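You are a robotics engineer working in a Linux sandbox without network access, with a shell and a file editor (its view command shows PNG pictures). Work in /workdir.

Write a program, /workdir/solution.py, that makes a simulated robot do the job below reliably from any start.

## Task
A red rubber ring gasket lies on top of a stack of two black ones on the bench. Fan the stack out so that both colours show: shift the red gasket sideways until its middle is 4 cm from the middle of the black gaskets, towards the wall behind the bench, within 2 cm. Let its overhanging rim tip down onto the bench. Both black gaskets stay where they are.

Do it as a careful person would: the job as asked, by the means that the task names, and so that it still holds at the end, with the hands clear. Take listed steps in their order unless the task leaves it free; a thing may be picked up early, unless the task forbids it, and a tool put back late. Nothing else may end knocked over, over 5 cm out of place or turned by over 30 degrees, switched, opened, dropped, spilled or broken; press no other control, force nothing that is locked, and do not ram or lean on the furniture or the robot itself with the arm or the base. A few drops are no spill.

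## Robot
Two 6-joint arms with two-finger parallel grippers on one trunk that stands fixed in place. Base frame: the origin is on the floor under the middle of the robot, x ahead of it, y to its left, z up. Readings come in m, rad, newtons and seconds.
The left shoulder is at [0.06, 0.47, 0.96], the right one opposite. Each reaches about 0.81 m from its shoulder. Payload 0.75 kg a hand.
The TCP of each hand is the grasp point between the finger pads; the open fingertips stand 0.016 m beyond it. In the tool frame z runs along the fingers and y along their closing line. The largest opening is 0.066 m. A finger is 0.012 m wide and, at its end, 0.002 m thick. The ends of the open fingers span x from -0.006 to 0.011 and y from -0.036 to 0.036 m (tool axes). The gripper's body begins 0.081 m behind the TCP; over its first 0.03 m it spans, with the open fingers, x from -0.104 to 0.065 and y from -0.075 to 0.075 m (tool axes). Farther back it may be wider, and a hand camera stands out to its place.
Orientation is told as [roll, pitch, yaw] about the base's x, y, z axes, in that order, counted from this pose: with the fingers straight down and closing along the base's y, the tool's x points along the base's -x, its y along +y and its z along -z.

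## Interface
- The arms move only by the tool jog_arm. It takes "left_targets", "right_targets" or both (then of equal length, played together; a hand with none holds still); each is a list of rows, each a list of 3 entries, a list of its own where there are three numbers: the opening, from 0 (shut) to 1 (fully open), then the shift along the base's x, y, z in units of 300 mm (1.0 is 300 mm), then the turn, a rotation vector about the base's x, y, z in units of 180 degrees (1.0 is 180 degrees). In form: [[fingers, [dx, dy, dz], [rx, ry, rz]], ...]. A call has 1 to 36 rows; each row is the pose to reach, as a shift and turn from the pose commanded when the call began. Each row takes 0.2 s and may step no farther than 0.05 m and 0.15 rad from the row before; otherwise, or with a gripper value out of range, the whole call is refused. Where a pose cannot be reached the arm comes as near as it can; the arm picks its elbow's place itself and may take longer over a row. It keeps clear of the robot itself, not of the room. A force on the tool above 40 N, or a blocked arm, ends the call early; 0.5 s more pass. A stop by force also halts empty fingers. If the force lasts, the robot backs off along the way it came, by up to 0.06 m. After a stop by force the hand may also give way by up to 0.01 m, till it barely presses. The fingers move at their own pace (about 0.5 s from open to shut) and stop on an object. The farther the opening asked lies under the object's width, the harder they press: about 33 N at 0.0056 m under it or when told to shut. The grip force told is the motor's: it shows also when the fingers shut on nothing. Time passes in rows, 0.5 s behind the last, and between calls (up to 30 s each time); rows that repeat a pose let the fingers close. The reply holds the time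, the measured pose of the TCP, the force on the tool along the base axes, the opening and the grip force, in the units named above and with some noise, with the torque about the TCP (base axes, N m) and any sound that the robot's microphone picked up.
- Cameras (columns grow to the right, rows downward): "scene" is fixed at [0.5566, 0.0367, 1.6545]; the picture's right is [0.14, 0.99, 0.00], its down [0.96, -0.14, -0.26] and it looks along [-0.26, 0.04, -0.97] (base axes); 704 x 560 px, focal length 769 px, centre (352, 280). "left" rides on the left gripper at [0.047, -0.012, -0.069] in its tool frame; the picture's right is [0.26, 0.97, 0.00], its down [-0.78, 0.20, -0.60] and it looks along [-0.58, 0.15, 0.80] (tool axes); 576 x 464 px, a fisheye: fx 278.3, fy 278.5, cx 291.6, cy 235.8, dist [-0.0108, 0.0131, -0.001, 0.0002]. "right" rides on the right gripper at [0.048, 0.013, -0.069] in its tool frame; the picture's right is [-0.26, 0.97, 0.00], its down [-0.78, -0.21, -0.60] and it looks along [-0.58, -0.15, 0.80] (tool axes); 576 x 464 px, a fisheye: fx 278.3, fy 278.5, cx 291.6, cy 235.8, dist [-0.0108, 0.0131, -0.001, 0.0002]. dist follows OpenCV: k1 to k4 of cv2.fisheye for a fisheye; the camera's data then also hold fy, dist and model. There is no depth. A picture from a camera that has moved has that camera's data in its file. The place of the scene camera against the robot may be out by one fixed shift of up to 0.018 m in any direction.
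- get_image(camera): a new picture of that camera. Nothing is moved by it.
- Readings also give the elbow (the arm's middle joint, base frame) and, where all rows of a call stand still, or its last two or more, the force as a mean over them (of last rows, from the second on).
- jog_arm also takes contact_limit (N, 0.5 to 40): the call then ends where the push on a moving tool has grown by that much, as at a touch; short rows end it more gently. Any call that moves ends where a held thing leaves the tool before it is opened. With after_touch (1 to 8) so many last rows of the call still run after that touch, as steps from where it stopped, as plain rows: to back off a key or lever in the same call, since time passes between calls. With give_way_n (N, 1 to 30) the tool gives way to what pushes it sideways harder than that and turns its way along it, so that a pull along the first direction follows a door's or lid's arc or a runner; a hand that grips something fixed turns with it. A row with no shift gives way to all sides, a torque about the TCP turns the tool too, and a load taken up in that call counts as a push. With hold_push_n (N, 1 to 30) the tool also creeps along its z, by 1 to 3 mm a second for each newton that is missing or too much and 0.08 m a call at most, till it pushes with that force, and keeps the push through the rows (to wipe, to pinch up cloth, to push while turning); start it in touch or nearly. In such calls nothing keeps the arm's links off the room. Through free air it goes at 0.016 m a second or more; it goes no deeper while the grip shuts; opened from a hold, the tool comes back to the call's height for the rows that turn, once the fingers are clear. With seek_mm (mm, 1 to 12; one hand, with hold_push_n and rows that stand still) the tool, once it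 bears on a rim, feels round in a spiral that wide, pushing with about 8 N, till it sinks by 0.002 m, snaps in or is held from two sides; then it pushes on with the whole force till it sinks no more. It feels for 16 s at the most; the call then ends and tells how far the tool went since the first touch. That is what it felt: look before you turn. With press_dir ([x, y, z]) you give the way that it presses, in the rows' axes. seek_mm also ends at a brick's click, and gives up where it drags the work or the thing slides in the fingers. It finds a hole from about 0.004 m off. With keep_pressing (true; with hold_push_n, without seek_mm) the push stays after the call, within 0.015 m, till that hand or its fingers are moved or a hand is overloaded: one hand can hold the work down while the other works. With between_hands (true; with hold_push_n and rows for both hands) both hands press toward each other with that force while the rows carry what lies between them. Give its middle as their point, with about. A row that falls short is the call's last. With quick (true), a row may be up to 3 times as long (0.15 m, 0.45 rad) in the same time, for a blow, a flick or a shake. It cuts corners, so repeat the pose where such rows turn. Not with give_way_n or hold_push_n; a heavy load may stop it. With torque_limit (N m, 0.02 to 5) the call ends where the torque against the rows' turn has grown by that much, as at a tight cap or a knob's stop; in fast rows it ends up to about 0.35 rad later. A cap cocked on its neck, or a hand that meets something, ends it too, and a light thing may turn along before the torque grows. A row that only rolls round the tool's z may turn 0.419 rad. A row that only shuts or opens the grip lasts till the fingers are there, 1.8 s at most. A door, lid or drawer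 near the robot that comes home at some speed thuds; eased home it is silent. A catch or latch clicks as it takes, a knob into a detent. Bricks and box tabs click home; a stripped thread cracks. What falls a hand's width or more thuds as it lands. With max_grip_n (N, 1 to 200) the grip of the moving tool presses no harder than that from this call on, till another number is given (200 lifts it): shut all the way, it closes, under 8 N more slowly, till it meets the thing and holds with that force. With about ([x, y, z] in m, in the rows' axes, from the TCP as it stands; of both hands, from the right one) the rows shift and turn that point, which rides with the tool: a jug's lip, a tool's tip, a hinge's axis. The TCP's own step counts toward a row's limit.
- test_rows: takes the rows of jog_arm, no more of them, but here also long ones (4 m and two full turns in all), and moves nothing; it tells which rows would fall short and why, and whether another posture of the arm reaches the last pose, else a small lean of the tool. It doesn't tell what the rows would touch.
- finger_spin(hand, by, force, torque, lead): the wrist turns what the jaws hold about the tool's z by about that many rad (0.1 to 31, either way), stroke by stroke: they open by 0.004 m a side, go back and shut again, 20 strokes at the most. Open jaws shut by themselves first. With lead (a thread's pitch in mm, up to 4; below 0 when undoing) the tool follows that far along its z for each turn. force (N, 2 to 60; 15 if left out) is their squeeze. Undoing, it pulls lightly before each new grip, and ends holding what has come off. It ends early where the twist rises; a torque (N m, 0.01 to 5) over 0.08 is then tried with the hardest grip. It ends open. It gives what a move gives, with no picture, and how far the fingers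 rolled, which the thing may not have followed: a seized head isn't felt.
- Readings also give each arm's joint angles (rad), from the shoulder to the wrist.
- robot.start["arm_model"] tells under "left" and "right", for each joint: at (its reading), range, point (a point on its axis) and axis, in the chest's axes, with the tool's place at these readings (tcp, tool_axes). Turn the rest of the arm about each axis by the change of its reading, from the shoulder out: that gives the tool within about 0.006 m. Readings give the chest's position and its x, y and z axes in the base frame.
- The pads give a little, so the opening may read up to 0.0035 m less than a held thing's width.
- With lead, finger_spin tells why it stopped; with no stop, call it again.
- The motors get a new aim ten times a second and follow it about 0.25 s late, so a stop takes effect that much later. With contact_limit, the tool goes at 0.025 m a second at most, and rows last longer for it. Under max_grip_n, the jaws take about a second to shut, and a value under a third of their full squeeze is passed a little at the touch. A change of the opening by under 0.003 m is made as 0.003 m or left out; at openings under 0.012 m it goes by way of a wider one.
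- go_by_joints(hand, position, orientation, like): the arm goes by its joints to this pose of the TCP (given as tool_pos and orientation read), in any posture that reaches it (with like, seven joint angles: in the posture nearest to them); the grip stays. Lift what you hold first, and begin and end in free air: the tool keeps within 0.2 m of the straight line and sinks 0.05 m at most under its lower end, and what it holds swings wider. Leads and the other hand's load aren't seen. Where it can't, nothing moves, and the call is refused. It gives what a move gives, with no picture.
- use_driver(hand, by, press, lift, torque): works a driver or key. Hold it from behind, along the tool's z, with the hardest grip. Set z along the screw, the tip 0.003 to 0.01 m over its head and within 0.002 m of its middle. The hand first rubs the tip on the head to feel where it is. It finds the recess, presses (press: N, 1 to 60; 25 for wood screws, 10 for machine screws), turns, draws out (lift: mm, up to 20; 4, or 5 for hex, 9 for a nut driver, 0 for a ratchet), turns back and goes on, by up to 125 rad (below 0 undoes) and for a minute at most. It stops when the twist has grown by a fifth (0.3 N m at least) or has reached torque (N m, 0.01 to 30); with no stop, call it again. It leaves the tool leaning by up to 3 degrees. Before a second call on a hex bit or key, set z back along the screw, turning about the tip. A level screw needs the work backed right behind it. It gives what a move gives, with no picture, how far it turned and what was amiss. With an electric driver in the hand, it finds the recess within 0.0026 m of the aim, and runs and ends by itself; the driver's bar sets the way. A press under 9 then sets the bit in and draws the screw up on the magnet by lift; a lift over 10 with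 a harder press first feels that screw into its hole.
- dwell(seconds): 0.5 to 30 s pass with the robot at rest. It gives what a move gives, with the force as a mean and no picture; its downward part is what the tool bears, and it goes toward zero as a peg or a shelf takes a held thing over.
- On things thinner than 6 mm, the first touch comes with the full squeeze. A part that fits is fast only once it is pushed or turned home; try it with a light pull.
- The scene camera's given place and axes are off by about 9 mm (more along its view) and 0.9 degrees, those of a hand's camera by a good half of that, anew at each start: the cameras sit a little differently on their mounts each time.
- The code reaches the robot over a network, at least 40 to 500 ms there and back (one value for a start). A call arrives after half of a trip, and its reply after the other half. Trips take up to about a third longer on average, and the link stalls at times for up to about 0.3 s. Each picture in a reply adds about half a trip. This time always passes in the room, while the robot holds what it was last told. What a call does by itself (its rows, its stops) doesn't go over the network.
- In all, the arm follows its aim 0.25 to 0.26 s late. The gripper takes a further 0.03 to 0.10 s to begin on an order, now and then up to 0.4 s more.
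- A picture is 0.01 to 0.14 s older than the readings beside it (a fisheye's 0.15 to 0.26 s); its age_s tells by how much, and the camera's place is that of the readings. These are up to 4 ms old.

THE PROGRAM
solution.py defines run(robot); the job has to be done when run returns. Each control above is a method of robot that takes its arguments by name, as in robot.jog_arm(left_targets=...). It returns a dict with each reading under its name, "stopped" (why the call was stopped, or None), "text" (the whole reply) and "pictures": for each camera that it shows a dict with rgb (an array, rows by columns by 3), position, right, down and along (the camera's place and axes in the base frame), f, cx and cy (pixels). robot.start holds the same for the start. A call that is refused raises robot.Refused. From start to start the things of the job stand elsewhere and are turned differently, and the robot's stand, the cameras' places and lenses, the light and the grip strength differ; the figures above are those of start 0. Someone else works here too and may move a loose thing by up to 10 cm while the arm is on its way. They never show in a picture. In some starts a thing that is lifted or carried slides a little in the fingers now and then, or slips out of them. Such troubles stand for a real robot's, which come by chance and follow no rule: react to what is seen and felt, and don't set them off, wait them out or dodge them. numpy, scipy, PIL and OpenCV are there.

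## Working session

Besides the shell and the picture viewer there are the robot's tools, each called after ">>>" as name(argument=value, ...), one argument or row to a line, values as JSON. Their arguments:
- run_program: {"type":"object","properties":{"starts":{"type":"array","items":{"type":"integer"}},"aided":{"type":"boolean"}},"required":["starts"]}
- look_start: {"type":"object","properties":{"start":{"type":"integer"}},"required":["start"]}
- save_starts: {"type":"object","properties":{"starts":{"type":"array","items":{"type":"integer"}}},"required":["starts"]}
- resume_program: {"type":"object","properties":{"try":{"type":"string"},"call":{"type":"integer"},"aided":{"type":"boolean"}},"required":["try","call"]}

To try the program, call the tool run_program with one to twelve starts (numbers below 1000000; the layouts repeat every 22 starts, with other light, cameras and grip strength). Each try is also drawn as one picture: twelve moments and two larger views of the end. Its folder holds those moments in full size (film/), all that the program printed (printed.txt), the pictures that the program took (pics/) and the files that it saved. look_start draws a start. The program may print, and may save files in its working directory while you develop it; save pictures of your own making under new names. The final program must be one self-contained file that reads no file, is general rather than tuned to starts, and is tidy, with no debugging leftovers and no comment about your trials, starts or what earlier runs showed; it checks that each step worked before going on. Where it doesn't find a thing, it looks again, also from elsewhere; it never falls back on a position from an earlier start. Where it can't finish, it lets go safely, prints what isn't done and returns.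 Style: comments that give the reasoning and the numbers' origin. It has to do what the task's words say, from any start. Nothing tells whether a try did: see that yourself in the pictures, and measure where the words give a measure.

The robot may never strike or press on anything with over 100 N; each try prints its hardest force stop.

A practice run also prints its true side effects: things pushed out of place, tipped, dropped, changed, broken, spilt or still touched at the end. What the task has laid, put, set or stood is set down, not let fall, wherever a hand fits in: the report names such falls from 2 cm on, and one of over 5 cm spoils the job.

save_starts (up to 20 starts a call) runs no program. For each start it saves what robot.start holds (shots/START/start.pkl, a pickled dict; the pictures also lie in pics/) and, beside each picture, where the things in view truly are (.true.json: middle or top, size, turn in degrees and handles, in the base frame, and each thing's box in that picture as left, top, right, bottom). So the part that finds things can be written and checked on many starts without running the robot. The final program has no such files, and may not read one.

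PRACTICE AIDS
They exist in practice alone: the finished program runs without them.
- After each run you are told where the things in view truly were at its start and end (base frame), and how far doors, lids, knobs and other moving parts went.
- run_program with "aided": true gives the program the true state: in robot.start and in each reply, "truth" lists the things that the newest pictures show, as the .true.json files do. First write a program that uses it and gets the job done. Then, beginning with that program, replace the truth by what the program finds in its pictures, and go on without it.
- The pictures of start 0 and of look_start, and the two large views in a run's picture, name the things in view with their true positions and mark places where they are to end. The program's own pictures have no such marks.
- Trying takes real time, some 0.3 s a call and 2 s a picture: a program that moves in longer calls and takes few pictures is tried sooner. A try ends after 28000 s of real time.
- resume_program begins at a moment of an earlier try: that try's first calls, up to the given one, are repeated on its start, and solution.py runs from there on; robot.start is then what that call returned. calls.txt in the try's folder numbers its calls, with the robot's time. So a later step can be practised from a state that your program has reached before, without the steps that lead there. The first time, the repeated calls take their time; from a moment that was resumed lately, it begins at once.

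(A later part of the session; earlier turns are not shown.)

```bash
cd /workdir; python3 -c "
import json,pickle,numpy as np,cv2
for s in range(20):
    t=json.load(open(f'shots/{s}/pics/000_scene.true.json'))
    print(s)
    for o in (t if isinstance(t,list) else t.get('things',t)): print('   ',o)
ims=[cv2.resize(cv2.imread(f'shots/{s}/pics/000_scene.png'),(469,373),interpolation=cv2.INTER_AREA) for s in range(20)]
cv2.imwrite('m0.png',np.vstack([np.hstack(ims[i*4:i*4+4]) for i in range(5)]))
"
```

```text
0
    {'name': 'flange gasket', 'centre': [0.51, 0.1, 0.913], 'size': [0.068, 0.065, 0.005], 'yaw': 90.0, 'tilt': 0, 'foot_top_z': [0.91, 0.915], 'box': [367, 392, 437, 463]}
    {'name': 'refrigeration bench', 'top': [0.448, 0.04, 0.9], 'size': [1.44, 0.22], 'yaw': -90.0}
    {'name': 'used pump impeller', 'centre': [0.377, -0.16, 0.907], 'size': [0.06, 0.06, 0.015], 'yaw': 165.0, 'tilt': 0, 'foot_top_z': [0.9, 0.915], 'box': [98, 300, 159, 359]}
    {'name': 'filter drier', 'centre': [0.452, 0.339, 0.911], 'size': [0.11, 0.024, 0.024], 'yaw': -100.0, 'tilt': 22, 'foot_top_z': [0.895, 0.927], 'box': [575, 325, 688, 351]}
    {'name': 'flange gasket', 'centre': [0.51, 0.1, 0.908], 'size': [0.068, 0.065, 0.005], 'yaw': 90.0, 'tilt': 0, 'foot_top_z': [0.905, 0.91]}
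    {'name': 'flange gasket', 'centre': [0.51, 0.1, 0.902], 'size': [0.068, 0.065, 0.005], 'yaw': 90.0, 'tilt': 0, 'foot_top_z': [0.9, 0.905], 'box': [367, 407, 422, 463]}
    {'name': 'refrigerant valve', 'centre': [0.71, 0.269, 1.1], 'handles': [[0.71, 0.255, 1.1]], 'moves': 'turns', 'axis': [-1.0, 0.0, 0.0], 'pivot': [0.73, 0.29, 1.1], 'now': -0.0, 'shut_open': [0.0, 90.0]}
    {'name': 'ultrasonic bath timer dial', 'centre': [0.643, -0.265, 0.948], 'handles': [[0.64, -0.265, 0.948]], 'moves': 'turns', 'axis': [1.0, 0.0, 0.0], 'pivot': [0.658, -0.265, 0.948], 'now': -0.0, 'shut_open': [0.0, 120.0]}
1
    {'name': 'flange gasket', 'centre': [0.46, 0.05, 0.913], 'size': [0.068, 0.065, 0.005], 'yaw': 90.0, 'tilt': 0, 'foot_top_z': [0.91, 0.915], 'box': [270, 404, 342, 478]}
    {'name': 'refrigeration bench', 'top': [0.398, -0.01, 0.9], 'size': [1.44, 0.22], 'yaw': -90.0}
    {'name': 'filter drier', 'centre': [0.402, 0.289, 0.911], 'size': [0.11, 0.024, 0.024], 'yaw': -100.0, 'tilt': 22, 'foot_top_z': [0.895, 0.927], 'box': [507, 396, 623, 437]}
    {'name': 'flange gasket', 'centre': [0.46, 0.05, 0.908], 'size': [0.068, 0.065, 0.005], 'yaw': 90.0, 'tilt': 0, 'foot_top_z': [0.905, 0.91], 'box': [280, 420, 342, 478]}
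    {'name': 'flange gasket', 'centre': [0.46, 0.05, 0.902], 'size': [0.068, 0.065, 0.005], 'yaw': 90.0, 'tilt': 0, 'foot_top_z': [0.9, 0.905], 'box': [278, 421, 342, 479]}
    {'name': 'used pump impeller', 'centre': [0.456, -0.21, 0.907], 'size': [0.06, 0.06, 0.015], 'yaw': 165.0, 'tilt': 0, 'foot_top_z': [0.9, 0.915], 'box': [9, 369, 75, 431]}
    {'name': 'refrigerant valve', 'centre': [0.66, 0.219, 1.1], 'handles': [[0.66, 0.205, 1.1]], 'moves': 'turns', 'axis': [-1.0, 0.0, 0.0], 'pivot': [0.68, 0.24, 1.1], 'now': -0.0, 'shut_open': [0.0, 90.0]}
    {'name': 'vacuum valve', 'centre': [0.66, 0.4, 1.122], 'handles': [[0.66, 0.4, 1.136]], 'moves': 'turns', 'axis': [-1.0, 0.0, 0.0], 'pivot': [0.68, 0.4, 1.1], 'now': -0.0, 'shut_open': [0.0, 90.0]}
    {'name': 'copper drawer', 'centre': [0.442, 0.37, 0.723], 'handles': [[0.264, 0.37, 0.747]], 'moves': 'slides', 'axis': [-1.0, 0.0, 0.0], 'now': 0.0, 'shut_open': [0.0, 0.368]}
    {'name': 'ultrasonic bath timer dial', 'centre': [0.593, -0.315, 0.948], 'handles': [[0.59, -0.315, 0.948]], 'moves': 'turns', 'axis': [1.0, 0.0, 0.0], 'pivot': [0.608, -0.315, 0.948], 'now': -0.0, 'shut_open': [0.0, 120.0]}
2
    {'name': 'flange gasket', 'centre': [0.46, 0.05, 0.913], 'size': [0.068, 0.065, 0.005], 'yaw': 90.0, 'tilt': 0, 'foot_top_z': [0.91, 0.915], 'box': [290, 287, 356, 348]}
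    {'name': 'refrigeration bench', 'top': [0.398, -0.01, 0.9], 'size': [1.44, 0.22], 'yaw': -90.0}
    {'name': 'filter drier', 'centre': [0.402, 0.289, 0.911], 'size': [0.11, 0.024, 0.024], 'yaw': -100.0, 'tilt': 22, 'foot_top_z': [0.895, 0.927], 'box': [107, 439, 160, 471]}
    {'name': 'flange gasket', 'centre': [0.46, 0.05, 0.908], 'size': [0.068, 0.065, 0.005], 'yaw': 90.0, 'tilt': 0, 'foot_top_z': [0.905, 0.91], 'box': [291, 301, 356, 350]}
    {'name': 'flange gasket', 'centre': [0.46, 0.05, 0.902], 'size': [0.068, 0.065, 0.005], 'yaw': 90.0, 'tilt': 0, 'foot_top_z': [0.9, 0.905], 'box': [291, 303, 356, 352]}
    {'name': 'refrigerant valve', 'centre': [0.66, 0.219, 1.1], 'handles': [[0.66, 0.205, 1.1]], 'moves': 'turns', 'axis': [-1.0, 0.0, 0.0], 'pivot': [0.68, 0.24, 1.1], 'now': -0.0, 'shut_open': [0.0, 90.0], 'box': [16, 83, 96, 122]}
    {'name': 'vacuum valve', 'centre': [0.66, 0.4, 1.122], 'handles': [[0.66, 0.4, 1.136]], 'moves': 'turns', 'axis': [-1.0, 0.0, 0.0], 'pivot': [0.68, 0.4, 1.1], 'now': -0.0, 'shut_open': [0.0, 90.0]}
    {'name': 'copper drawer', 'centre': [0.442, 0.37, 0.723], 'handles': [[0.264, 0.37, 0.747]], 'moves': 'slides', 'axis': [-1.0, 0.0, 0.0], 'now': 0.0, 'shut_open': [0.0, 0.368], 'box': [208, 471, 418, 560]}
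    {'name': 'ultrasonic bath timer dial', 'centre': [0.593, -0.315, 0.948], 'handles': [[0.59, -0.315, 0.948]], 'moves': 'turns', 'axis': [1.0, 0.0, 0.0], 'pivot': [0.608, -0.315, 0.948], 'now': -0.0, 'shut_open': [0.0, 120.0], 'box': [564, 85, 588, 109]}
3
    {'name': 'flange gasket', 'centre': [0.46, 0.05, 0.913], 'size': [0.068, 0.065, 0.005], 'yaw': 90.0, 'tilt': 0, 'foot_top_z': [0.91, 0.915], 'box': [270, 361, 342, 433]}
    {'name': 'refrigeration bench', 'top': [0.398, -0.01, 0.9], 'size': [1.44, 0.22], 'yaw': -90.0}
    {'name': 'filter drier', 'centre': [0.402, 0.289, 0.911], 'size': [0.11, 0.024, 0.024], 'yaw': -100.0, 'tilt': 22, 'foot_top_z': [0.895, 0.927], 'box': [501, 464, 589, 560]}
    {'name': 'flange gasket', 'centre': [0.46, 0.05, 0.908], 'size': [0.068, 0.065, 0.005], 'yaw': 90.0, 'tilt': 0, 'foot_top_z': [0.905, 0.91], 'box': [285, 376, 337, 433]}
    {'name': 'flange gasket', 'centre': [0.46, 0.05, 0.902], 'size': [0.068, 0.065, 0.005], 'yaw': 90.0, 'tilt': 0, 'foot_top_z': [0.9, 0.905], 'box': [286, 377, 340, 434]}
    {'name': 'refrigerant valve', 'centre': [0.66, 0.219, 1.1], 'handles': [[0.66, 0.204, 1.1]], 'moves': 'turns', 'axis': [-1.0, 0.0, 0.0], 'pivot': [0.68, 0.24, 1.1], 'now': -0.0, 'shut_open': [0.0, 90.0]}
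    {'name': 'used pump impeller', 'centre': [0.533, -0.21, 0.907], 'size': [0.06, 0.06, 0.015], 'yaw': 165.0, 'tilt': 0, 'foot_top_z': [0.9, 0.915], 'box': [25, 258, 89, 319]}
    {'name': 'vacuum valve', 'centre': [0.66, 0.4, 1.122], 'handles': [[0.66, 0.4, 1.136]], 'moves': 'turns', 'axis': [-1.0, 0.0, 0.0], 'pivot': [0.68, 0.4, 1.1], 'now': -0.0, 'shut_open': [0.0, 90.0]}
    {'name': 'copper drawer', 'centre': [0.442, 0.37, 0.723], 'handles': [[0.264, 0.37, 0.747]], 'moves': 'slides', 'axis': [-1.0, 0.0, 0.0], 'now': 0.0, 'shut_open': [0.0, 0.368]}
4
    {'name': 'flange gasket', 'centre': [0.51, 0.1, 0.913], 'size': [0.068, 0.065, 0.005], 'yaw': 90.0, 'tilt': 0, 'foot_top_z': [0.91, 0.915], 'box': [354, 253, 420, 318]}
    {'name': 'refrigeration bench', 'top': [0.448, 0.04, 0.9], 'size': [1.44, 0.22], 'yaw': -90.0}
    {'name': 'used pump impeller', 'centre': [0.448, -0.06, 0.907], 'size': [0.06, 0.06, 0.015], 'yaw': 165.0, 'tilt': 0, 'foot_top_z': [0.9, 0.915], 'box': [451, 399, 512, 460]}
    {'name': 'filter drier', 'centre': [0.452, 0.339, 0.911], 'size': [0.11, 0.024, 0.024], 'yaw': -100.0, 'tilt': 22, 'foot_top_z': [0.895, 0.927], 'box': [133, 160, 206, 234]}
    {'name': 'flange gasket', 'centre': [0.51, 0.1, 0.908], 'size': [0.068, 0.065, 0.005], 'yaw': 90.0, 'tilt': 0, 'foot_top_z': [0.905, 0.91], 'box': [354, 267, 414, 319]}
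    {'name': 'flange gasket', 'centre': [0.51, 0.1, 0.902], 'size': [0.068, 0.065, 0.005], 'yaw': 90.0, 'tilt': 0, 'foot_top_z': [0.9, 0.905], 'box': [354, 268, 409, 320]}
    {'name': 'refrigerant valve', 'centre': [0.71, 0.269, 1.1], 'handles': [[0.71, 0.254, 1.1]], 'moves': 'turns', 'axis': [-1.0, 0.0, 0.0], 'pivot': [0.73, 0.29, 1.1], 'now': -0.0, 'shut_open': [0.0, 90.0]}
    {'name': 'ultrasonic bath timer dial', 'centre': [0.643, -0.265, 0.948], 'handles': [[0.639, -0.265, 0.948]], 'moves': 'turns', 'axis': [1.0, 0.0, 0.0], 'pivot': [0.658, -0.265, 0.948], 'now': -0.0, 'shut_open': [0.0, 120.0]}
5
    {'name': 'flange gasket', 'centre': [0.51, 0.1, 0.913], 'size': [0.068, 0.065, 0.005], 'yaw': 90.0, 'tilt': 0, 'foot_top_z': [0.91, 0.915], 'box': [218, 379, 288, 450]}
    {'name': 'refrigeration bench', 'top': [0.448, 0.04, 0.9], 'size': [1.44, 0.22], 'yaw': -90.0}
    {'name': 'used pump impeller', 'centre': [0.486, -0.16, 0.907], 'size': [0.06, 0.06, 0.015], 'yaw': 165.0, 'tilt': 0, 'foot_top_z': [0.9, 0.915], 'box': [163, 160, 219, 214]}
    {'name': 'filter drier', 'centre': [0.452, 0.339, 0.911], 'size': [0.11, 0.024, 0.024], 'yaw': -100.0, 'tilt': 22, 'foot_top_z': [0.895, 0.927]}
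    {'name': 'flange gasket', 'centre': [0.51, 0.1, 0.908], 'size': [0.068, 0.065, 0.005], 'yaw': 90.0, 'tilt': 0, 'foot_top_z': [0.905, 0.91], 'box': [233, 394, 288, 450]}
    {'name': 'flange gasket', 'centre': [0.51, 0.1, 0.902], 'size': [0.068, 0.065, 0.005], 'yaw': 90.0, 'tilt': 0, 'foot_top_z': [0.9, 0.905], 'box': [233, 395, 288, 451]}
    {'name': 'refrigerant valve', 'centre': [0.71, 0.269, 1.1], 'handles': [[0.71, 0.254, 1.1]], 'moves': 'turns', 'axis': [-1.0, 0.0, 0.0], 'pivot': [0.73, 0.29, 1.1], 'now': -0.0, 'shut_open': [0.0, 90.0]}
    {'name': 'ultrasonic bath timer dial', 'centre': [0.643, -0.265, 0.948], 'handles': [[0.639, -0.265, 0.948]], 'moves': 'turns', 'axis': [1.0, 0.0, 0.0], 'pivot': [0.658, -0.265, 0.948], 'now': -0.0, 'shut_open': [0.0, 120.0], 'box': [0, 125, 22, 149]}
6
    {'name': 'flange gasket', 'centre': [0.46, 0.05, 0.913], 'size': [0.068, 0.065, 0.005], 'yaw': 90.0, 'tilt': 0, 'foot_top_z': [0.91, 0.915], 'box': [318, 383, 391, 456]}
    {'name': 'refrigeration bench', 'top': [0.398, -0.01, 0.9], 'size': [1.44, 0.22], 'yaw': -90.0}
    {'name': 'used pump impeller', 'centre': [0.473, -0.21, 0.907], 'size': [0.06, 0.06, 0.015], 'yaw': 165.0, 'tilt': 0, 'foot_top_z': [0.9, 0.915], 'box': [46, 382, 113, 445]}
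    {'name': 'filter drier', 'centre': [0.402, 0.289, 0.911], 'size': [0.11, 0.024, 0.024], 'yaw': -100.0, 'tilt': 22, 'foot_top_z': [0.895, 0.927], 'box': [550, 360, 667, 398]}
    {'name': 'flange gasket', 'centre': [0.46, 0.05, 0.908], 'size': [0.068, 0.065, 0.005], 'yaw': 90.0, 'tilt': 0, 'foot_top_z': [0.905, 0.91], 'box': [319, 399, 384, 457]}
    {'name': 'flange gasket', 'centre': [0.46, 0.05, 0.902], 'size': [0.068, 0.065, 0.005], 'yaw': 90.0, 'tilt': 0, 'foot_top_z': [0.9, 0.905], 'box': [323, 400, 387, 458]}
    {'name': 'ultrasonic bath timer dial', 'centre': [0.593, -0.315, 0.948], 'handles': [[0.589, -0.315, 0.948]], 'moves': 'turns', 'axis': [1.0, 0.0, 0.0], 'pivot': [0.608, -0.315, 0.948], 'now': -0.0, 'shut_open': [0.0, 120.0]}
    {'name': 'refrigerant valve', 'centre': [0.66, 0.219, 1.1], 'handles': [[0.66, 0.204, 1.1]], 'moves': 'turns', 'axis': [-1.0, 0.0, 0.0], 'pivot': [0.68, 0.24, 1.1], 'now': -0.0, 'shut_open': [0.0, 90.0]}
    {'name': 'vacuum valve', 'centre': [0.66, 0.4, 1.122], 'handles': [[0.66, 0.4, 1.136]], 'moves': 'turns', 'axis': [-1.0, 0.0, 0.0], 'pivot': [0.68, 0.4, 1.1], 'now': -0.0, 'shut_open': [0.0, 90.0]}
    {'name': 'ultrasonic bath lid', 'centre': [0.728, -0.3, 1.073], 'size': [0.14, 0.14, 0.034], 'yaw': -90.0, 'tilt': 0, 'foot_top_z': [1.056, 1.09], 'handles': [[0.728, -0.3, 1.083]]}
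    {'name': 'copper drawer', 'centre': [0.442, 0.37, 0.723], 'handles': [[0.264, 0.37, 0.747]], 'moves': 'slides', 'axis': [-1.0, 0.0, 0.0], 'now': 0.0, 'shut_open': [0.0, 0.368]}
    {'name': 'bearings drawer', 'centre': [0.442, -0.39, 0.723], 'handles': [[0.264, -0.39, 0.747]], 'moves': 'slides', 'axis': [-1.0, 0.0, 0.0], 'now': 0.0, 'shut_open': [0.0, 0.368]}
7
    {'name': 'flange gasket', 'centre': [0.46, 0.05, 0.913], 'size': [0.068, 0.065, 0.005], 'yaw': 90.0, 'tilt': 0, 'foot_top_z': [0.91, 0.915], 'box': [272, 394, 343, 467]}
    {'name': 'refrigeration bench', 'top': [0.398, -0.01, 0.9], 'size': [1.44, 0.22], 'yaw': -90.0}
    {'name': 'filter drier', 'centre': [0.402, 0.289, 0.911], 'size': [0.11, 0.024, 0.024], 'yaw': -100.0, 'tilt': 22, 'foot_top_z': [0.895, 0.927], 'box': [501, 504, 564, 560]}
    {'name': 'used pump impeller', 'centre': [0.398, -0.074, 0.907], 'size': [0.06, 0.06, 0.015], 'yaw': 165.0, 'tilt': 0, 'foot_top_z': [0.9, 0.915], 'box': [227, 271, 286, 331]}
    {'name': 'flange gasket', 'centre': [0.46, 0.05, 0.908], 'size': [0.068, 0.065, 0.005], 'yaw': 90.0, 'tilt': 0, 'foot_top_z': [0.905, 0.91]}
    {'name': 'flange gasket', 'centre': [0.46, 0.05, 0.902], 'size': [0.068, 0.065, 0.005], 'yaw': 90.0, 'tilt': 0, 'foot_top_z': [0.9, 0.905]}
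    {'name': 'refrigerant valve', 'centre': [0.66, 0.219, 1.1], 'handles': [[0.66, 0.204, 1.1]], 'moves': 'turns', 'axis': [-1.0, 0.0, 0.0], 'pivot': [0.68, 0.24, 1.1], 'now': -0.0, 'shut_open': [0.0, 90.0]}
    {'name': 'copper drawer', 'centre': [0.442, 0.37, 0.723], 'handles': [[0.264, 0.37, 0.747]], 'moves': 'slides', 'axis': [-1.0, 0.0, 0.0], 'now': 0.0, 'shut_open': [0.0, 0.368]}
    {'name': 'vacuum valve', 'centre': [0.66, 0.4, 1.122], 'handles': [[0.66, 0.4, 1.136]], 'moves': 'turns', 'axis': [-1.0, 0.0, 0.0], 'pivot': [0.68, 0.4, 1.1], 'now': -0.0, 'shut_open': [0.0, 90.0]}
    {'name': 'ultrasonic bath timer dial', 'centre': [0.593, -0.315, 0.948], 'handles': [[0.589, -0.315, 0.948]], 'moves': 'turns', 'axis': [1.0, 0.0, 0.0], 'pivot': [0.608, -0.315, 0.948], 'now': -0.0, 'shut_open': [0.0, 120.0]}
8
    {'name': 'flange gasket', 'centre': [0.46, 0.05, 0.913], 'size': [0.068, 0.065, 0.005], 'yaw': 90.0, 'tilt': 0, 'foot_top_z': [0.91, 0.915], 'box': [316, 356, 385, 426]}
    {'name': 'refrigeration bench', 'top': [0.398, -0.01, 0.9], 'size': [1.44, 0.22], 'yaw': -90.0}
    {'name': 'flange gasket', 'centre': [0.46, 0.05, 0.908], 'size': [0.068, 0.065, 0.005], 'yaw': 90.0, 'tilt': 0, 'foot_top_z': [0.905, 0.91]}
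    {'name': 'flange gasket', 'centre': [0.46, 0.05, 0.902], 'size': [0.068, 0.065, 0.005], 'yaw': 90.0, 'tilt': 0, 'foot_top_z': [0.9, 0.905]}
    {'name': 'used pump impeller', 'centre': [0.539, -0.21, 0.907], 'size': [0.06, 0.06, 0.015], 'yaw': 165.0, 'tilt': 0, 'foot_top_z': [0.9, 0.915], 'box': [61, 464, 125, 528]}
    {'name': 'filter drier', 'centre': [0.402, 0.289, 0.911], 'size': [0.11, 0.024, 0.024], 'yaw': -100.0, 'tilt': 22, 'foot_top_z': [0.895, 0.927], 'box': [526, 299, 635, 327]}
    {'name': 'ultrasonic bath timer dial', 'centre': [0.593, -0.315, 0.948], 'handles': [[0.589, -0.315, 0.948]], 'moves': 'turns', 'axis': [1.0, 0.0, 0.0], 'pivot': [0.608, -0.315, 0.948], 'now': -0.0, 'shut_open': [0.0, 120.0]}
    {'name': 'refrigerant valve', 'centre': [0.66, 0.219, 1.1], 'handles': [[0.66, 0.204, 1.1]], 'moves': 'turns', 'axis': [-1.0, 0.0, 0.0], 'pivot': [0.68, 0.24, 1.1], 'now': -0.0, 'shut_open': [0.0, 90.0]}
    {'name': 'ultrasonic bath lid', 'centre': [0.728, -0.3, 1.073], 'size': [0.14, 0.14, 0.034], 'yaw': -90.0, 'tilt': 0, 'foot_top_z': [1.056, 1.09], 'handles': [[0.728, -0.3, 1.083]]}
    {'name': 'bearings drawer', 'centre': [0.442, -0.39, 0.723], 'handles': [[0.264, -0.39, 0.747]], 'moves': 'slides', 'axis': [-1.0, 0.0, 0.0], 'now': 0.0, 'shut_open': [0.0, 0.368]}
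9
    {'name': 'flange gasket', 'centre': [0.51, 0.1, 0.913], 'size': [0.068, 0.065, 0.005], 'yaw': 90.0, 'tilt': 0, 'foot_top_z': [0.91, 0.915], 'box': [232, 385, 304, 458]}
< truncated lines 96-123 >
...65, 0.948], 'handles': [[0.64, -0.265, 0.948]], 'moves': 'turns', 'axis': [1.0, 0.0, 0.0], 'pivot': [0.658, -0.265, 0.948], 'now': -0.0, 'shut_open': [0.0, 120.0]}
    {'name': 'refrigerant valve', 'centre': [0.71, 0.269, 1.1], 'handles': [[0.71, 0.255, 1.1]], 'moves': 'turns', 'axis': [-1.0, 0.0, 0.0], 'pivot': [0.73, 0.29, 1.1], 'now': -0.0, 'shut_open': [0.0, 90.0]}
12
    {'name': 'flange gasket', 'centre': [0.46, 0.05, 0.913], 'size': [0.068, 0.065, 0.005], 'yaw': 90.0, 'tilt': 0, 'foot_top_z': [0.91, 0.915], 'box': [250, 259, 318, 326]}
    {'name': 'refrigeration bench', 'top': [0.398, -0.01, 0.9], 'size': [1.44, 0.22], 'yaw': -90.0}
    {'name': 'used pump impeller', 'centre': [0.398, -0.072, 0.907], 'size': [0.06, 0.06, 0.015], 'yaw': 165.0, 'tilt': 0, 'foot_top_z': [0.9, 0.915], 'box': [364, 188, 421, 245]}
    {'name': 'filter drier', 'centre': [0.402, 0.289, 0.911], 'size': [0.11, 0.024, 0.024], 'yaw': -100.0, 'tilt': 22, 'foot_top_z': [0.895, 0.927], 'box': [195, 491, 260, 560]}
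    {'name': 'flange gasket', 'centre': [0.46, 0.05, 0.908], 'size': [0.068, 0.065, 0.005], 'yaw': 90.0, 'tilt': 0, 'foot_top_z': [0.905, 0.91], 'box': [262, 273, 318, 327]}
    {'name': 'flange gasket', 'centre': [0.46, 0.05, 0.902], 'size': [0.068, 0.065, 0.005], 'yaw': 90.0, 'tilt': 0, 'foot_top_z': [0.9, 0.905], 'box': [265, 274, 319, 327]}
    {'name': 'refrigerant valve', 'centre': [0.66, 0.219, 1.1], 'handles': [[0.66, 0.204, 1.1]], 'moves': 'turns', 'axis': [-1.0, 0.0, 0.0], 'pivot': [0.68, 0.24, 1.1], 'now': -0.0, 'shut_open': [0.0, 90.0]}
    {'name': 'copper drawer', 'centre': [0.442, 0.37, 0.723], 'handles': [[0.264, 0.37, 0.747]], 'moves': 'slides', 'axis': [-1.0, 0.0, 0.0], 'now': 0.0, 'shut_open': [0.0, 0.368]}
    {'name': 'vacuum valve', 'centre': [0.66, 0.4, 1.122], 'handles': [[0.66, 0.4, 1.136]], 'moves': 'turns', 'axis': [-1.0, 0.0, 0.0], 'pivot': [0.68, 0.4, 1.1], 'now': -0.0, 'shut_open': [0.0, 90.0]}
13
    {'name': 'flange gasket', 'centre': [0.46, 0.05, 0.913], 'size': [0.068, 0.065, 0.005], 'yaw': 90.0, 'tilt': 0, 'foot_top_z': [0.91, 0.915], 'box': [312, 401, 385, 476]}
    {'name': 'refrigeration bench', 'top': [0.398, -0.01, 0.9], 'size': [1.44, 0.22], 'yaw': -90.0}
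    {'name': 'filter drier', 'centre': [0.402, 0.289, 0.911], 'size': [0.11, 0.024, 0.024], 'yaw': -100.0, 'tilt': 22, 'foot_top_z': [0.895, 0.927], 'box': [543, 369, 661, 405]}
    {'name': 'flange gasket', 'centre': [0.46, 0.05, 0.908], 'size': [0.068, 0.065, 0.005], 'yaw': 90.0, 'tilt': 0, 'foot_top_z': [0.905, 0.91], 'box': [325, 417, 377, 477]}
    {'name': 'flange gasket', 'centre': [0.46, 0.05, 0.902], 'size': [0.068, 0.065, 0.005], 'yaw': 90.0, 'tilt': 0, 'foot_top_z': [0.9, 0.905], 'box': [317, 418, 381, 477]}
    {'name': 'used pump impeller', 'centre': [0.468, -0.21, 0.907], 'size': [0.06, 0.06, 0.015], 'yaw': 165.0, 'tilt': 0, 'foot_top_z': [0.9, 0.915], 'box': [38, 406, 105, 470]}
    {'name': 'refrigerant valve', 'centre': [0.66, 0.219, 1.1], 'handles': [[0.66, 0.205, 1.1]], 'moves': 'turns', 'axis': [-1.0, 0.0, 0.0], 'pivot': [0.68, 0.24, 1.1], 'now': -0.0, 'shut_open': [0.0, 90.0]}
    {'name': 'ultrasonic bath timer dial', 'centre': [0.593, -0.315, 0.948], 'handles': [[0.59, -0.315, 0.948]], 'moves': 'turns', 'axis': [1.0, 0.0, 0.0], 'pivot': [0.608, -0.315, 0.948], 'now': -0.0, 'shut_open': [0.0, 120.0]}
    {'name': 'copper drawer', 'centre': [0.442, 0.37, 0.723], 'handles': [[0.264, 0.37, 0.747]], 'moves': 'slides', 'axis': [-1.0, 0.0, 0.0], 'now': 0.0, 'shut_open': [0.0, 0.368]}
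    {'name': 'vacuum valve', 'centre': [0.66, 0.4, 1.122], 'handles': [[0.66, 0.4, 1.136]], 'moves': 'turns', 'axis': [-1.0, 0.0, 0.0], 'pivot': [0.68, 0.4, 1.1], 'now': -0.0, 'shut_open': [0.0, 90.0]}
14
    {'name': 'flange gasket', 'centre': [0.46, 0.05, 0.913], 'size': [0.068, 0.065, 0.005], 'yaw': 90.0, 'tilt': 0, 'foot_top_z': [0.91, 0.915], 'box': [312, 392, 383, 464]}
    {'name': 'refrigeration bench', 'top': [0.398, -0.01, 0.9], 'size': [1.44, 0.22], 'yaw': -90.0}
    {'name': 'filter drier', 'centre': [0.402, 0.289, 0.911], 'size': [0.11, 0.024, 0.024], 'yaw': -100.0, 'tilt': 22, 'foot_top_z': [0.895, 0.927], 'box': [548, 455, 648, 531]}
    {'name': 'flange gasket', 'centre': [0.46, 0.05, 0.908], 'size': [0.068, 0.065, 0.005], 'yaw': 90.0, 'tilt': 0, 'foot_top_z': [0.905, 0.91]}
    {'name': 'flange gasket', 'centre': [0.46, 0.05, 0.902], 'size': [0.068, 0.065, 0.005], 'yaw': 90.0, 'tilt': 0, 'foot_top_z': [0.9, 0.905]}
    {'name': 'refrigerant valve', 'centre': [0.66, 0.219, 1.1], 'handles': [[0.66, 0.204, 1.1]], 'moves': 'turns', 'axis': [-1.0, 0.0, 0.0], 'pivot': [0.68, 0.24, 1.1], 'now': -0.0, 'shut_open': [0.0, 90.0]}
    {'name': 'used pump impeller', 'centre': [0.398, -0.299, 0.907], 'size': [0.06, 0.06, 0.015], 'yaw': 165.0, 'tilt': 0, 'foot_top_z': [0.9, 0.915], 'box': [51, 185, 111, 242]}
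    {'name': 'vacuum valve', 'centre': [0.66, 0.4, 1.122], 'handles': [[0.66, 0.4, 1.136]], 'moves': 'turns', 'axis': [-1.0, 0.0, 0.0], 'pivot': [0.68, 0.4, 1.1], 'now': -0.0, 'shut_open': [0.0, 90.0]}
    {'name': 'copper drawer', 'centre': [0.442, 0.37, 0.723], 'handles': [[0.264, 0.37, 0.747]], 'moves': 'slides', 'axis': [-1.0, 0.0, 0.0], 'now': 0.0, 'shut_open': [0.0, 0.368]}
    {'name': 'ultrasonic bath timer dial', 'centre': [0.593, -0.315, 0.948], 'handles': [[0.589, -0.315, 0.948]], 'moves': 'turns', 'axis': [1.0, 0.0, 0.0], 'pivot': [0.608, -0.315, 0.948], 'now': -0.0, 'shut_open': [0.0, 120.0]}
15
    {'name': 'flange gasket', 'centre': [0.51, 0.1, 0.913], 'size': [0.068, 0.065, 0.005], 'yaw': 90.0, 'tilt': 0, 'foot_top_z': [0.91, 0.915], 'box': [407, 348, 479, 420]}
    {'name': 'refrigeration bench', 'top': [0.448, 0.04, 0.9], 'size': [1.44, 0.22], 'yaw': -90.0}
    {'name': 'used pump impeller', 'centre': [0.448, -0.074, 0.907], 'size': [0.06, 0.06, 0.015], 'yaw': 165.0, 'tilt': 0, 'foot_top_z': [0.9, 0.915], 'box': [253, 473, 319, 540]}
    {'name': 'filter drier', 'centre': [0.452, 0.339, 0.911], 'size': [0.11, 0.024, 0.024], 'yaw': -100.0, 'tilt': 22, 'foot_top_z': [0.895, 0.927], 'box': [478, 127, 549, 201]}
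    {'name': 'flange gasket', 'centre': [0.51, 0.1, 0.908], 'size': [0.068, 0.065, 0.005], 'yaw': 90.0, 'tilt': 0, 'foot_top_z': [0.905, 0.91], 'box': [406, 364, 467, 421]}
    {'name': 'flange gasket', 'centre': [0.51, 0.1, 0.902], 'size': [0.068, 0.065, 0.005], 'yaw': 90.0, 'tilt': 0, 'foot_top_z': [0.9, 0.905], 'box': [406, 365, 463, 421]}
    {'name': 'refrigerant valve', 'centre': [0.71, 0.269, 1.1], 'handles': [[0.71, 0.254, 1.1]], 'moves': 'turns', 'axis': [-1.0, 0.0, 0.0], 'pivot': [0.73, 0.29, 1.1], 'now': -0.0, 'shut_open': [0.0, 90.0]}
    {'name': 'ultrasonic bath timer dial', 'centre': [0.643, -0.265, 0.948], 'handles': [[0.639, -0.265, 0.948]], 'moves': 'turns', 'axis': [1.0, 0.0, 0.0], 'pivot': [0.658, -0.265, 0.948], 'now': -0.0, 'shut_open': [0.0, 120.0]}
16
    {'name': 'flange gasket', 'centre': [0.46, 0.05, 0.913], 'size': [0.068, 0.065, 0.005], 'yaw': 90.0, 'tilt': 0, 'foot_top_z': [0.91, 0.915], 'box': [389, 372, 460, 444]}
    {'name': 'refrigeration bench', 'top': [0.398, -0.01, 0.9], 'size': [1.44, 0.22], 'yaw': -90.0}
    {'name': 'flange gasket', 'centre': [0.46, 0.05, 0.908], 'size': [0.068, 0.065, 0.005], 'yaw': 90.0, 'tilt': 0, 'foot_top_z': [0.905, 0.91], 'box': [388, 388, 453, 445]}
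    {'name': 'flange gasket', 'centre': [0.46, 0.05, 0.902], 'size': [0.068, 0.065, 0.005], 'yaw': 90.0, 'tilt': 0, 'foot_top_z': [0.9, 0.905], 'box': [388, 389, 449, 446]}
    {'name': 'filter drier', 'centre': [0.402, 0.289, 0.911], 'size': [0.11, 0.024, 0.024], 'yaw': -100.0, 'tilt': 22, 'foot_top_z': [0.895, 0.927], 'box': [504, 185, 592, 241]}
    {'name': 'used pump impeller', 'centre': [0.398, -0.381, 0.907], 'size': [0.06, 0.06, 0.015], 'yaw': 165.0, 'tilt': 0, 'foot_top_z': [0.9, 0.915]}
    {'name': 'ultrasonic bath timer dial', 'centre': [0.593, -0.315, 0.948], 'handles': [[0.589, -0.315, 0.948]], 'moves': 'turns', 'axis': [1.0, 0.0, 0.0], 'pivot': [0.608, -0.315, 0.948], 'now': -0.0, 'shut_open': [0.0, 120.0]}
    {'name': 'ultrasonic bath start button', 'centre': [0.604, -0.38, 0.95], 'handles': [[0.6, -0.38, 0.95]], 'moves': 'slides', 'axis': [1.0, 0.0, 0.0], 'now': -0.0, 'shut_open': [0.0, 0.003]}
    {'name': 'refrigerant valve', 'centre': [0.66, 0.219, 1.1], 'handles': [[0.66, 0.204, 1.1]], 'moves': 'turns', 'axis': [-1.0, 0.0, 0.0], 'pivot': [0.68, 0.24, 1.1], 'now': -0.0, 'shut_open': [0.0, 90.0]}
    {'name': 'ultrasonic bath lid', 'centre': [0.728, -0.3, 1.073], 'size': [0.14, 0.14, 0.034], 'yaw': -90.0, 'tilt': 0, 'foot_top_z': [1.056, 1.09], 'handles': [[0.728, -0.3, 1.083]]}
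    {'name': 'bearings drawer', 'centre': [0.442, -0.39, 0.723], 'handles': [[0.264, -0.39, 0.747]], 'moves': 'slides', 'axis': [-1.0, 0.0, 0.0], 'now': 0.0, 'shut_open': [0.0, 0.368]}
17
    {'name': 'flange gasket', 'centre': [0.46, 0.05, 0.913], 'size': [0.068, 0.065, 0.005], 'yaw': 90.0, 'tilt': 0, 'foot_top_z': [0.91, 0.915], 'box': [358, 395, 432, 470]}
    {'name': 'refrigeration bench', 'top': [0.398, -0.01, 0.9], 'size': [1.44, 0.22], 'yaw': -90.0}
    {'name': 'flange gasket', 'centre': [0.46, 0.05, 0.908], 'size': [0.068, 0.065, 0.005], 'yaw': 90.0, 'tilt': 0, 'foot_top_z': [0.905, 0.91], 'box': [358, 411, 416, 470]}
    {'name': 'flange gasket', 'centre': [0.46, 0.05, 0.902], 'size': [0.068, 0.065, 0.005], 'yaw': 90.0, 'tilt': 0, 'foot_top_z': [0.9, 0.905], 'box': [359, 411, 416, 469]}
    {'name': 'used pump impeller', 'centre': [0.398, -0.336, 0.907], 'size': [0.06, 0.06, 0.015], 'yaw': 165.0, 'tilt': 0, 'foot_top_z': [0.9, 0.915], 'box': [0, 518, 13, 560]}
    {'name': 'filter drier', 'centre': [0.402, 0.289, 0.911], 'size': [0.11, 0.024, 0.024], 'yaw': -100.0, 'tilt': 22, 'foot_top_z': [0.895, 0.927], 'box': [536, 257, 645, 294]}
    {'name': 'ultrasonic bath timer dial', 'centre': [0.593, -0.315, 0.948], 'handles': [[0.589, -0.315, 0.948]], 'moves': 'turns', 'axis': [1.0, 0.0, 0.0], 'pivot': [0.608, -0.315, 0.948], 'now': -0.0, 'shut_open': [0.0, 120.0]}
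    {'name': 'ultrasonic bath start button', 'centre': [0.604, -0.38, 0.95], 'handles': [[0.6, -0.38, 0.95]], 'moves': 'slides', 'axis': [1.0, 0.0, 0.0], 'now': -0.0, 'shut_open': [0.0, 0.003]}
    {'name': 'refrigerant valve', 'centre': [0.66, 0.219, 1.1], 'handles': [[0.66, 0.204, 1.1]], 'moves': 'turns', 'axis': [-1.0, 0.0, 0.0], 'pivot': [0.68, 0.24, 1.1], 'now': -0.0, 'shut_open': [0.0, 90.0]}
    {'name': 'ultrasonic bath lid', 'centre': [0.728, -0.3, 1.073], 'size': [0.14, 0.14, 0.034], 'yaw': -90.0, 'tilt': 0, 'foot_top_z': [1.056, 1.09], 'handles': [[0.728, -0.3, 1.083]]}
    {'name': 'bearings drawer', 'centre': [0.442, -0.39, 0.723], 'handles': [[0.264, -0.39, 0.747]], 'moves': 'slides', 'axis': [-1.0, 0.0, 0.0], 'now': 0.0, 'shut_open': [0.0, 0.368]}
18
    {'name': 'flange gasket', 'centre': [0.46, 0.05, 0.913], 'size': [0.068, 0.065, 0.005], 'yaw': 90.0, 'tilt': 0, 'foot_top_z': [0.91, 0.915], 'box': [384, 272, 451, 337]}
    {'name': 'refrigeration bench', 'top': [0.398, -0.01, 0.9], 'size': [1.44, 0.22], 'yaw': -90.0}
    {'name': 'filter drier', 'centre': [0.402, 0.289, 0.911], 'size': [0.11, 0.024, 0.024], 'yaw': -100.0, 'tilt': 22, 'foot_top_z': [0.895, 0.927], 'box': [189, 147, 236, 202]}
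    {'name': 'flange gasket', 'centre': [0.46, 0.05, 0.908], 'size': [0.068, 0.065, 0.005], 'yaw': 90.0, 'tilt': 0, 'foot_top_z': [0.905, 0.91], 'box': [384, 286, 446, 338]}
    {'name': 'flange gasket', 'centre': [0.46, 0.05, 0.902], 'size': [0.068, 0.065, 0.005], 'yaw': 90.0, 'tilt': 0, 'foot_top_z': [0.9, 0.905], 'box': [383, 287, 444, 339]}
    {'name': 'used pump impeller', 'centre': [0.52, -0.21, 0.907], 'size': [0.06, 0.06, 0.015], 'yaw': 165.0, 'tilt': 0, 'foot_top_z': [0.9, 0.915], 'box': [631, 417, 684, 479]}
    {'name': 'ultrasonic bath timer dial', 'centre': [0.593, -0.315, 0.948], 'handles': [[0.589, -0.315, 0.948]], 'moves': 'turns', 'axis': [1.0, 0.0, 0.0], 'pivot': [0.608, -0.315, 0.948], 'now': -0.0, 'shut_open': [0.0, 120.0]}
    {'name': 'refrigerant valve', 'centre': [0.66, 0.219, 1.1], 'handles': [[0.66, 0.204, 1.1]], 'moves': 'turns', 'axis': [-1.0, 0.0, 0.0], 'pivot': [0.68, 0.24, 1.1], 'now': -0.0, 'shut_open': [0.0, 90.0]}
    {'name': 'copper drawer', 'centre': [0.442, 0.37, 0.723], 'handles': [[0.264, 0.37, 0.747]], 'moves': 'slides', 'axis': [-1.0, 0.0, 0.0], 'now': 0.0, 'shut_open': [0.0, 0.368], 'box': [100, 254, 171, 309]}
    {'name': 'vacuum valve', 'centre': [0.66, 0.4, 1.122], 'handles': [[0.66, 0.4, 1.136]], 'moves': 'turns', 'axis': [-1.0, 0.0, 0.0], 'pivot': [0.68, 0.4, 1.1], 'now': -0.0, 'shut_open': [0.0, 90.0]}
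    {'name': 'ultrasonic bath lid', 'centre': [0.728, -0.3, 1.073], 'size': [0.14, 0.14, 0.034], 'yaw': -90.0, 'tilt': 0, 'foot_top_z': [1.056, 1.09], 'handles': [[0.728, -0.3, 1.083]]}
    {'name': 'bearings drawer', 'centre': [0.442, -0.39, 0.723], 'handles': [[0.264, -0.39, 0.747]], 'moves': 'slides', 'axis': [-1.0, 0.0, 0.0], 'now': 0.0, 'shut_open': [0.0, 0.368]}
19
    {'name': 'flange gasket', 'centre': [0.46, 0.05, 0.913], 'size': [0.068, 0.065, 0.005], 'yaw': 90.0, 'tilt': 0, 'foot_top_z': [0.91, 0.915], 'box': [317, 296, 384, 359]}
    {'name': 'refrigeration bench', 'top': [0.398, -0.01, 0.9], 'size': [1.44, 0.22], 'yaw': -90.0}
    {'name': 'filter drier', 'centre': [0.402, 0.289, 0.911], 'size': [0.11, 0.024, 0.024], 'yaw': -100.0, 'tilt': 22, 'foot_top_z': [0.895, 0.927], 'box': [93, 436, 185, 468]}
    {'name': 'flange gasket', 'centre': [0.46, 0.05, 0.908], 'size': [0.068, 0.065, 0.005], 'yaw': 90.0, 'tilt': 0, 'foot_top_z': [0.905, 0.91], 'box': [317, 311, 383, 361]}
    {'name': 'flange gasket', 'centre': [0.46, 0.05, 0.902], 'size': [0.068, 0.065, 0.005], 'yaw': 90.0, 'tilt': 0, 'foot_top_z': [0.9, 0.905], 'box': [317, 313, 383, 363]}
    {'name': 'refrigerant valve', 'centre': [0.66, 0.219, 1.1], 'handles': [[0.66, 0.204, 1.1]], 'moves': 'turns', 'axis': [-1.0, 0.0, 0.0], 'pivot': [0.68, 0.24, 1.1], 'now': -0.0, 'shut_open': [0.0, 90.0], 'box': [60, 77, 140, 112]}
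    {'name': 'vacuum valve', 'centre': [0.66, 0.4, 1.122], 'handles': [[0.66, 0.4, 1.136]], 'moves': 'turns', 'axis': [-1.0, 0.0, 0.0], 'pivot': [0.68, 0.4, 1.1], 'now': -0.0, 'shut_open': [0.0, 90.0]}
    {'name': 'used pump impeller', 'centre': [0.398, -0.394, 0.907], 'size': [0.06, 0.06, 0.015], 'yaw': 165.0, 'tilt': 0, 'foot_top_z': [0.9, 0.915]}
    {'name': 'copper drawer', 'centre': [0.442, 0.37, 0.723], 'handles': [[0.264, 0.37, 0.747]], 'moves': 'slides', 'axis': [-1.0, 0.0, 0.0], 'now': 0.0, 'shut_open': [0.0, 0.368], 'box': [224, 491, 434, 560]}
    {'name': 'ultrasonic bath timer dial', 'centre': [0.593, -0.315, 0.948], 'handles': [[0.589, -0.315, 0.948]], 'moves': 'turns', 'axis': [1.0, 0.0, 0.0], 'pivot': [0.608, -0.315, 0.948], 'now': -0.0, 'shut_open': [0.0, 120.0], 'box': [614, 108, 639, 133]}
```

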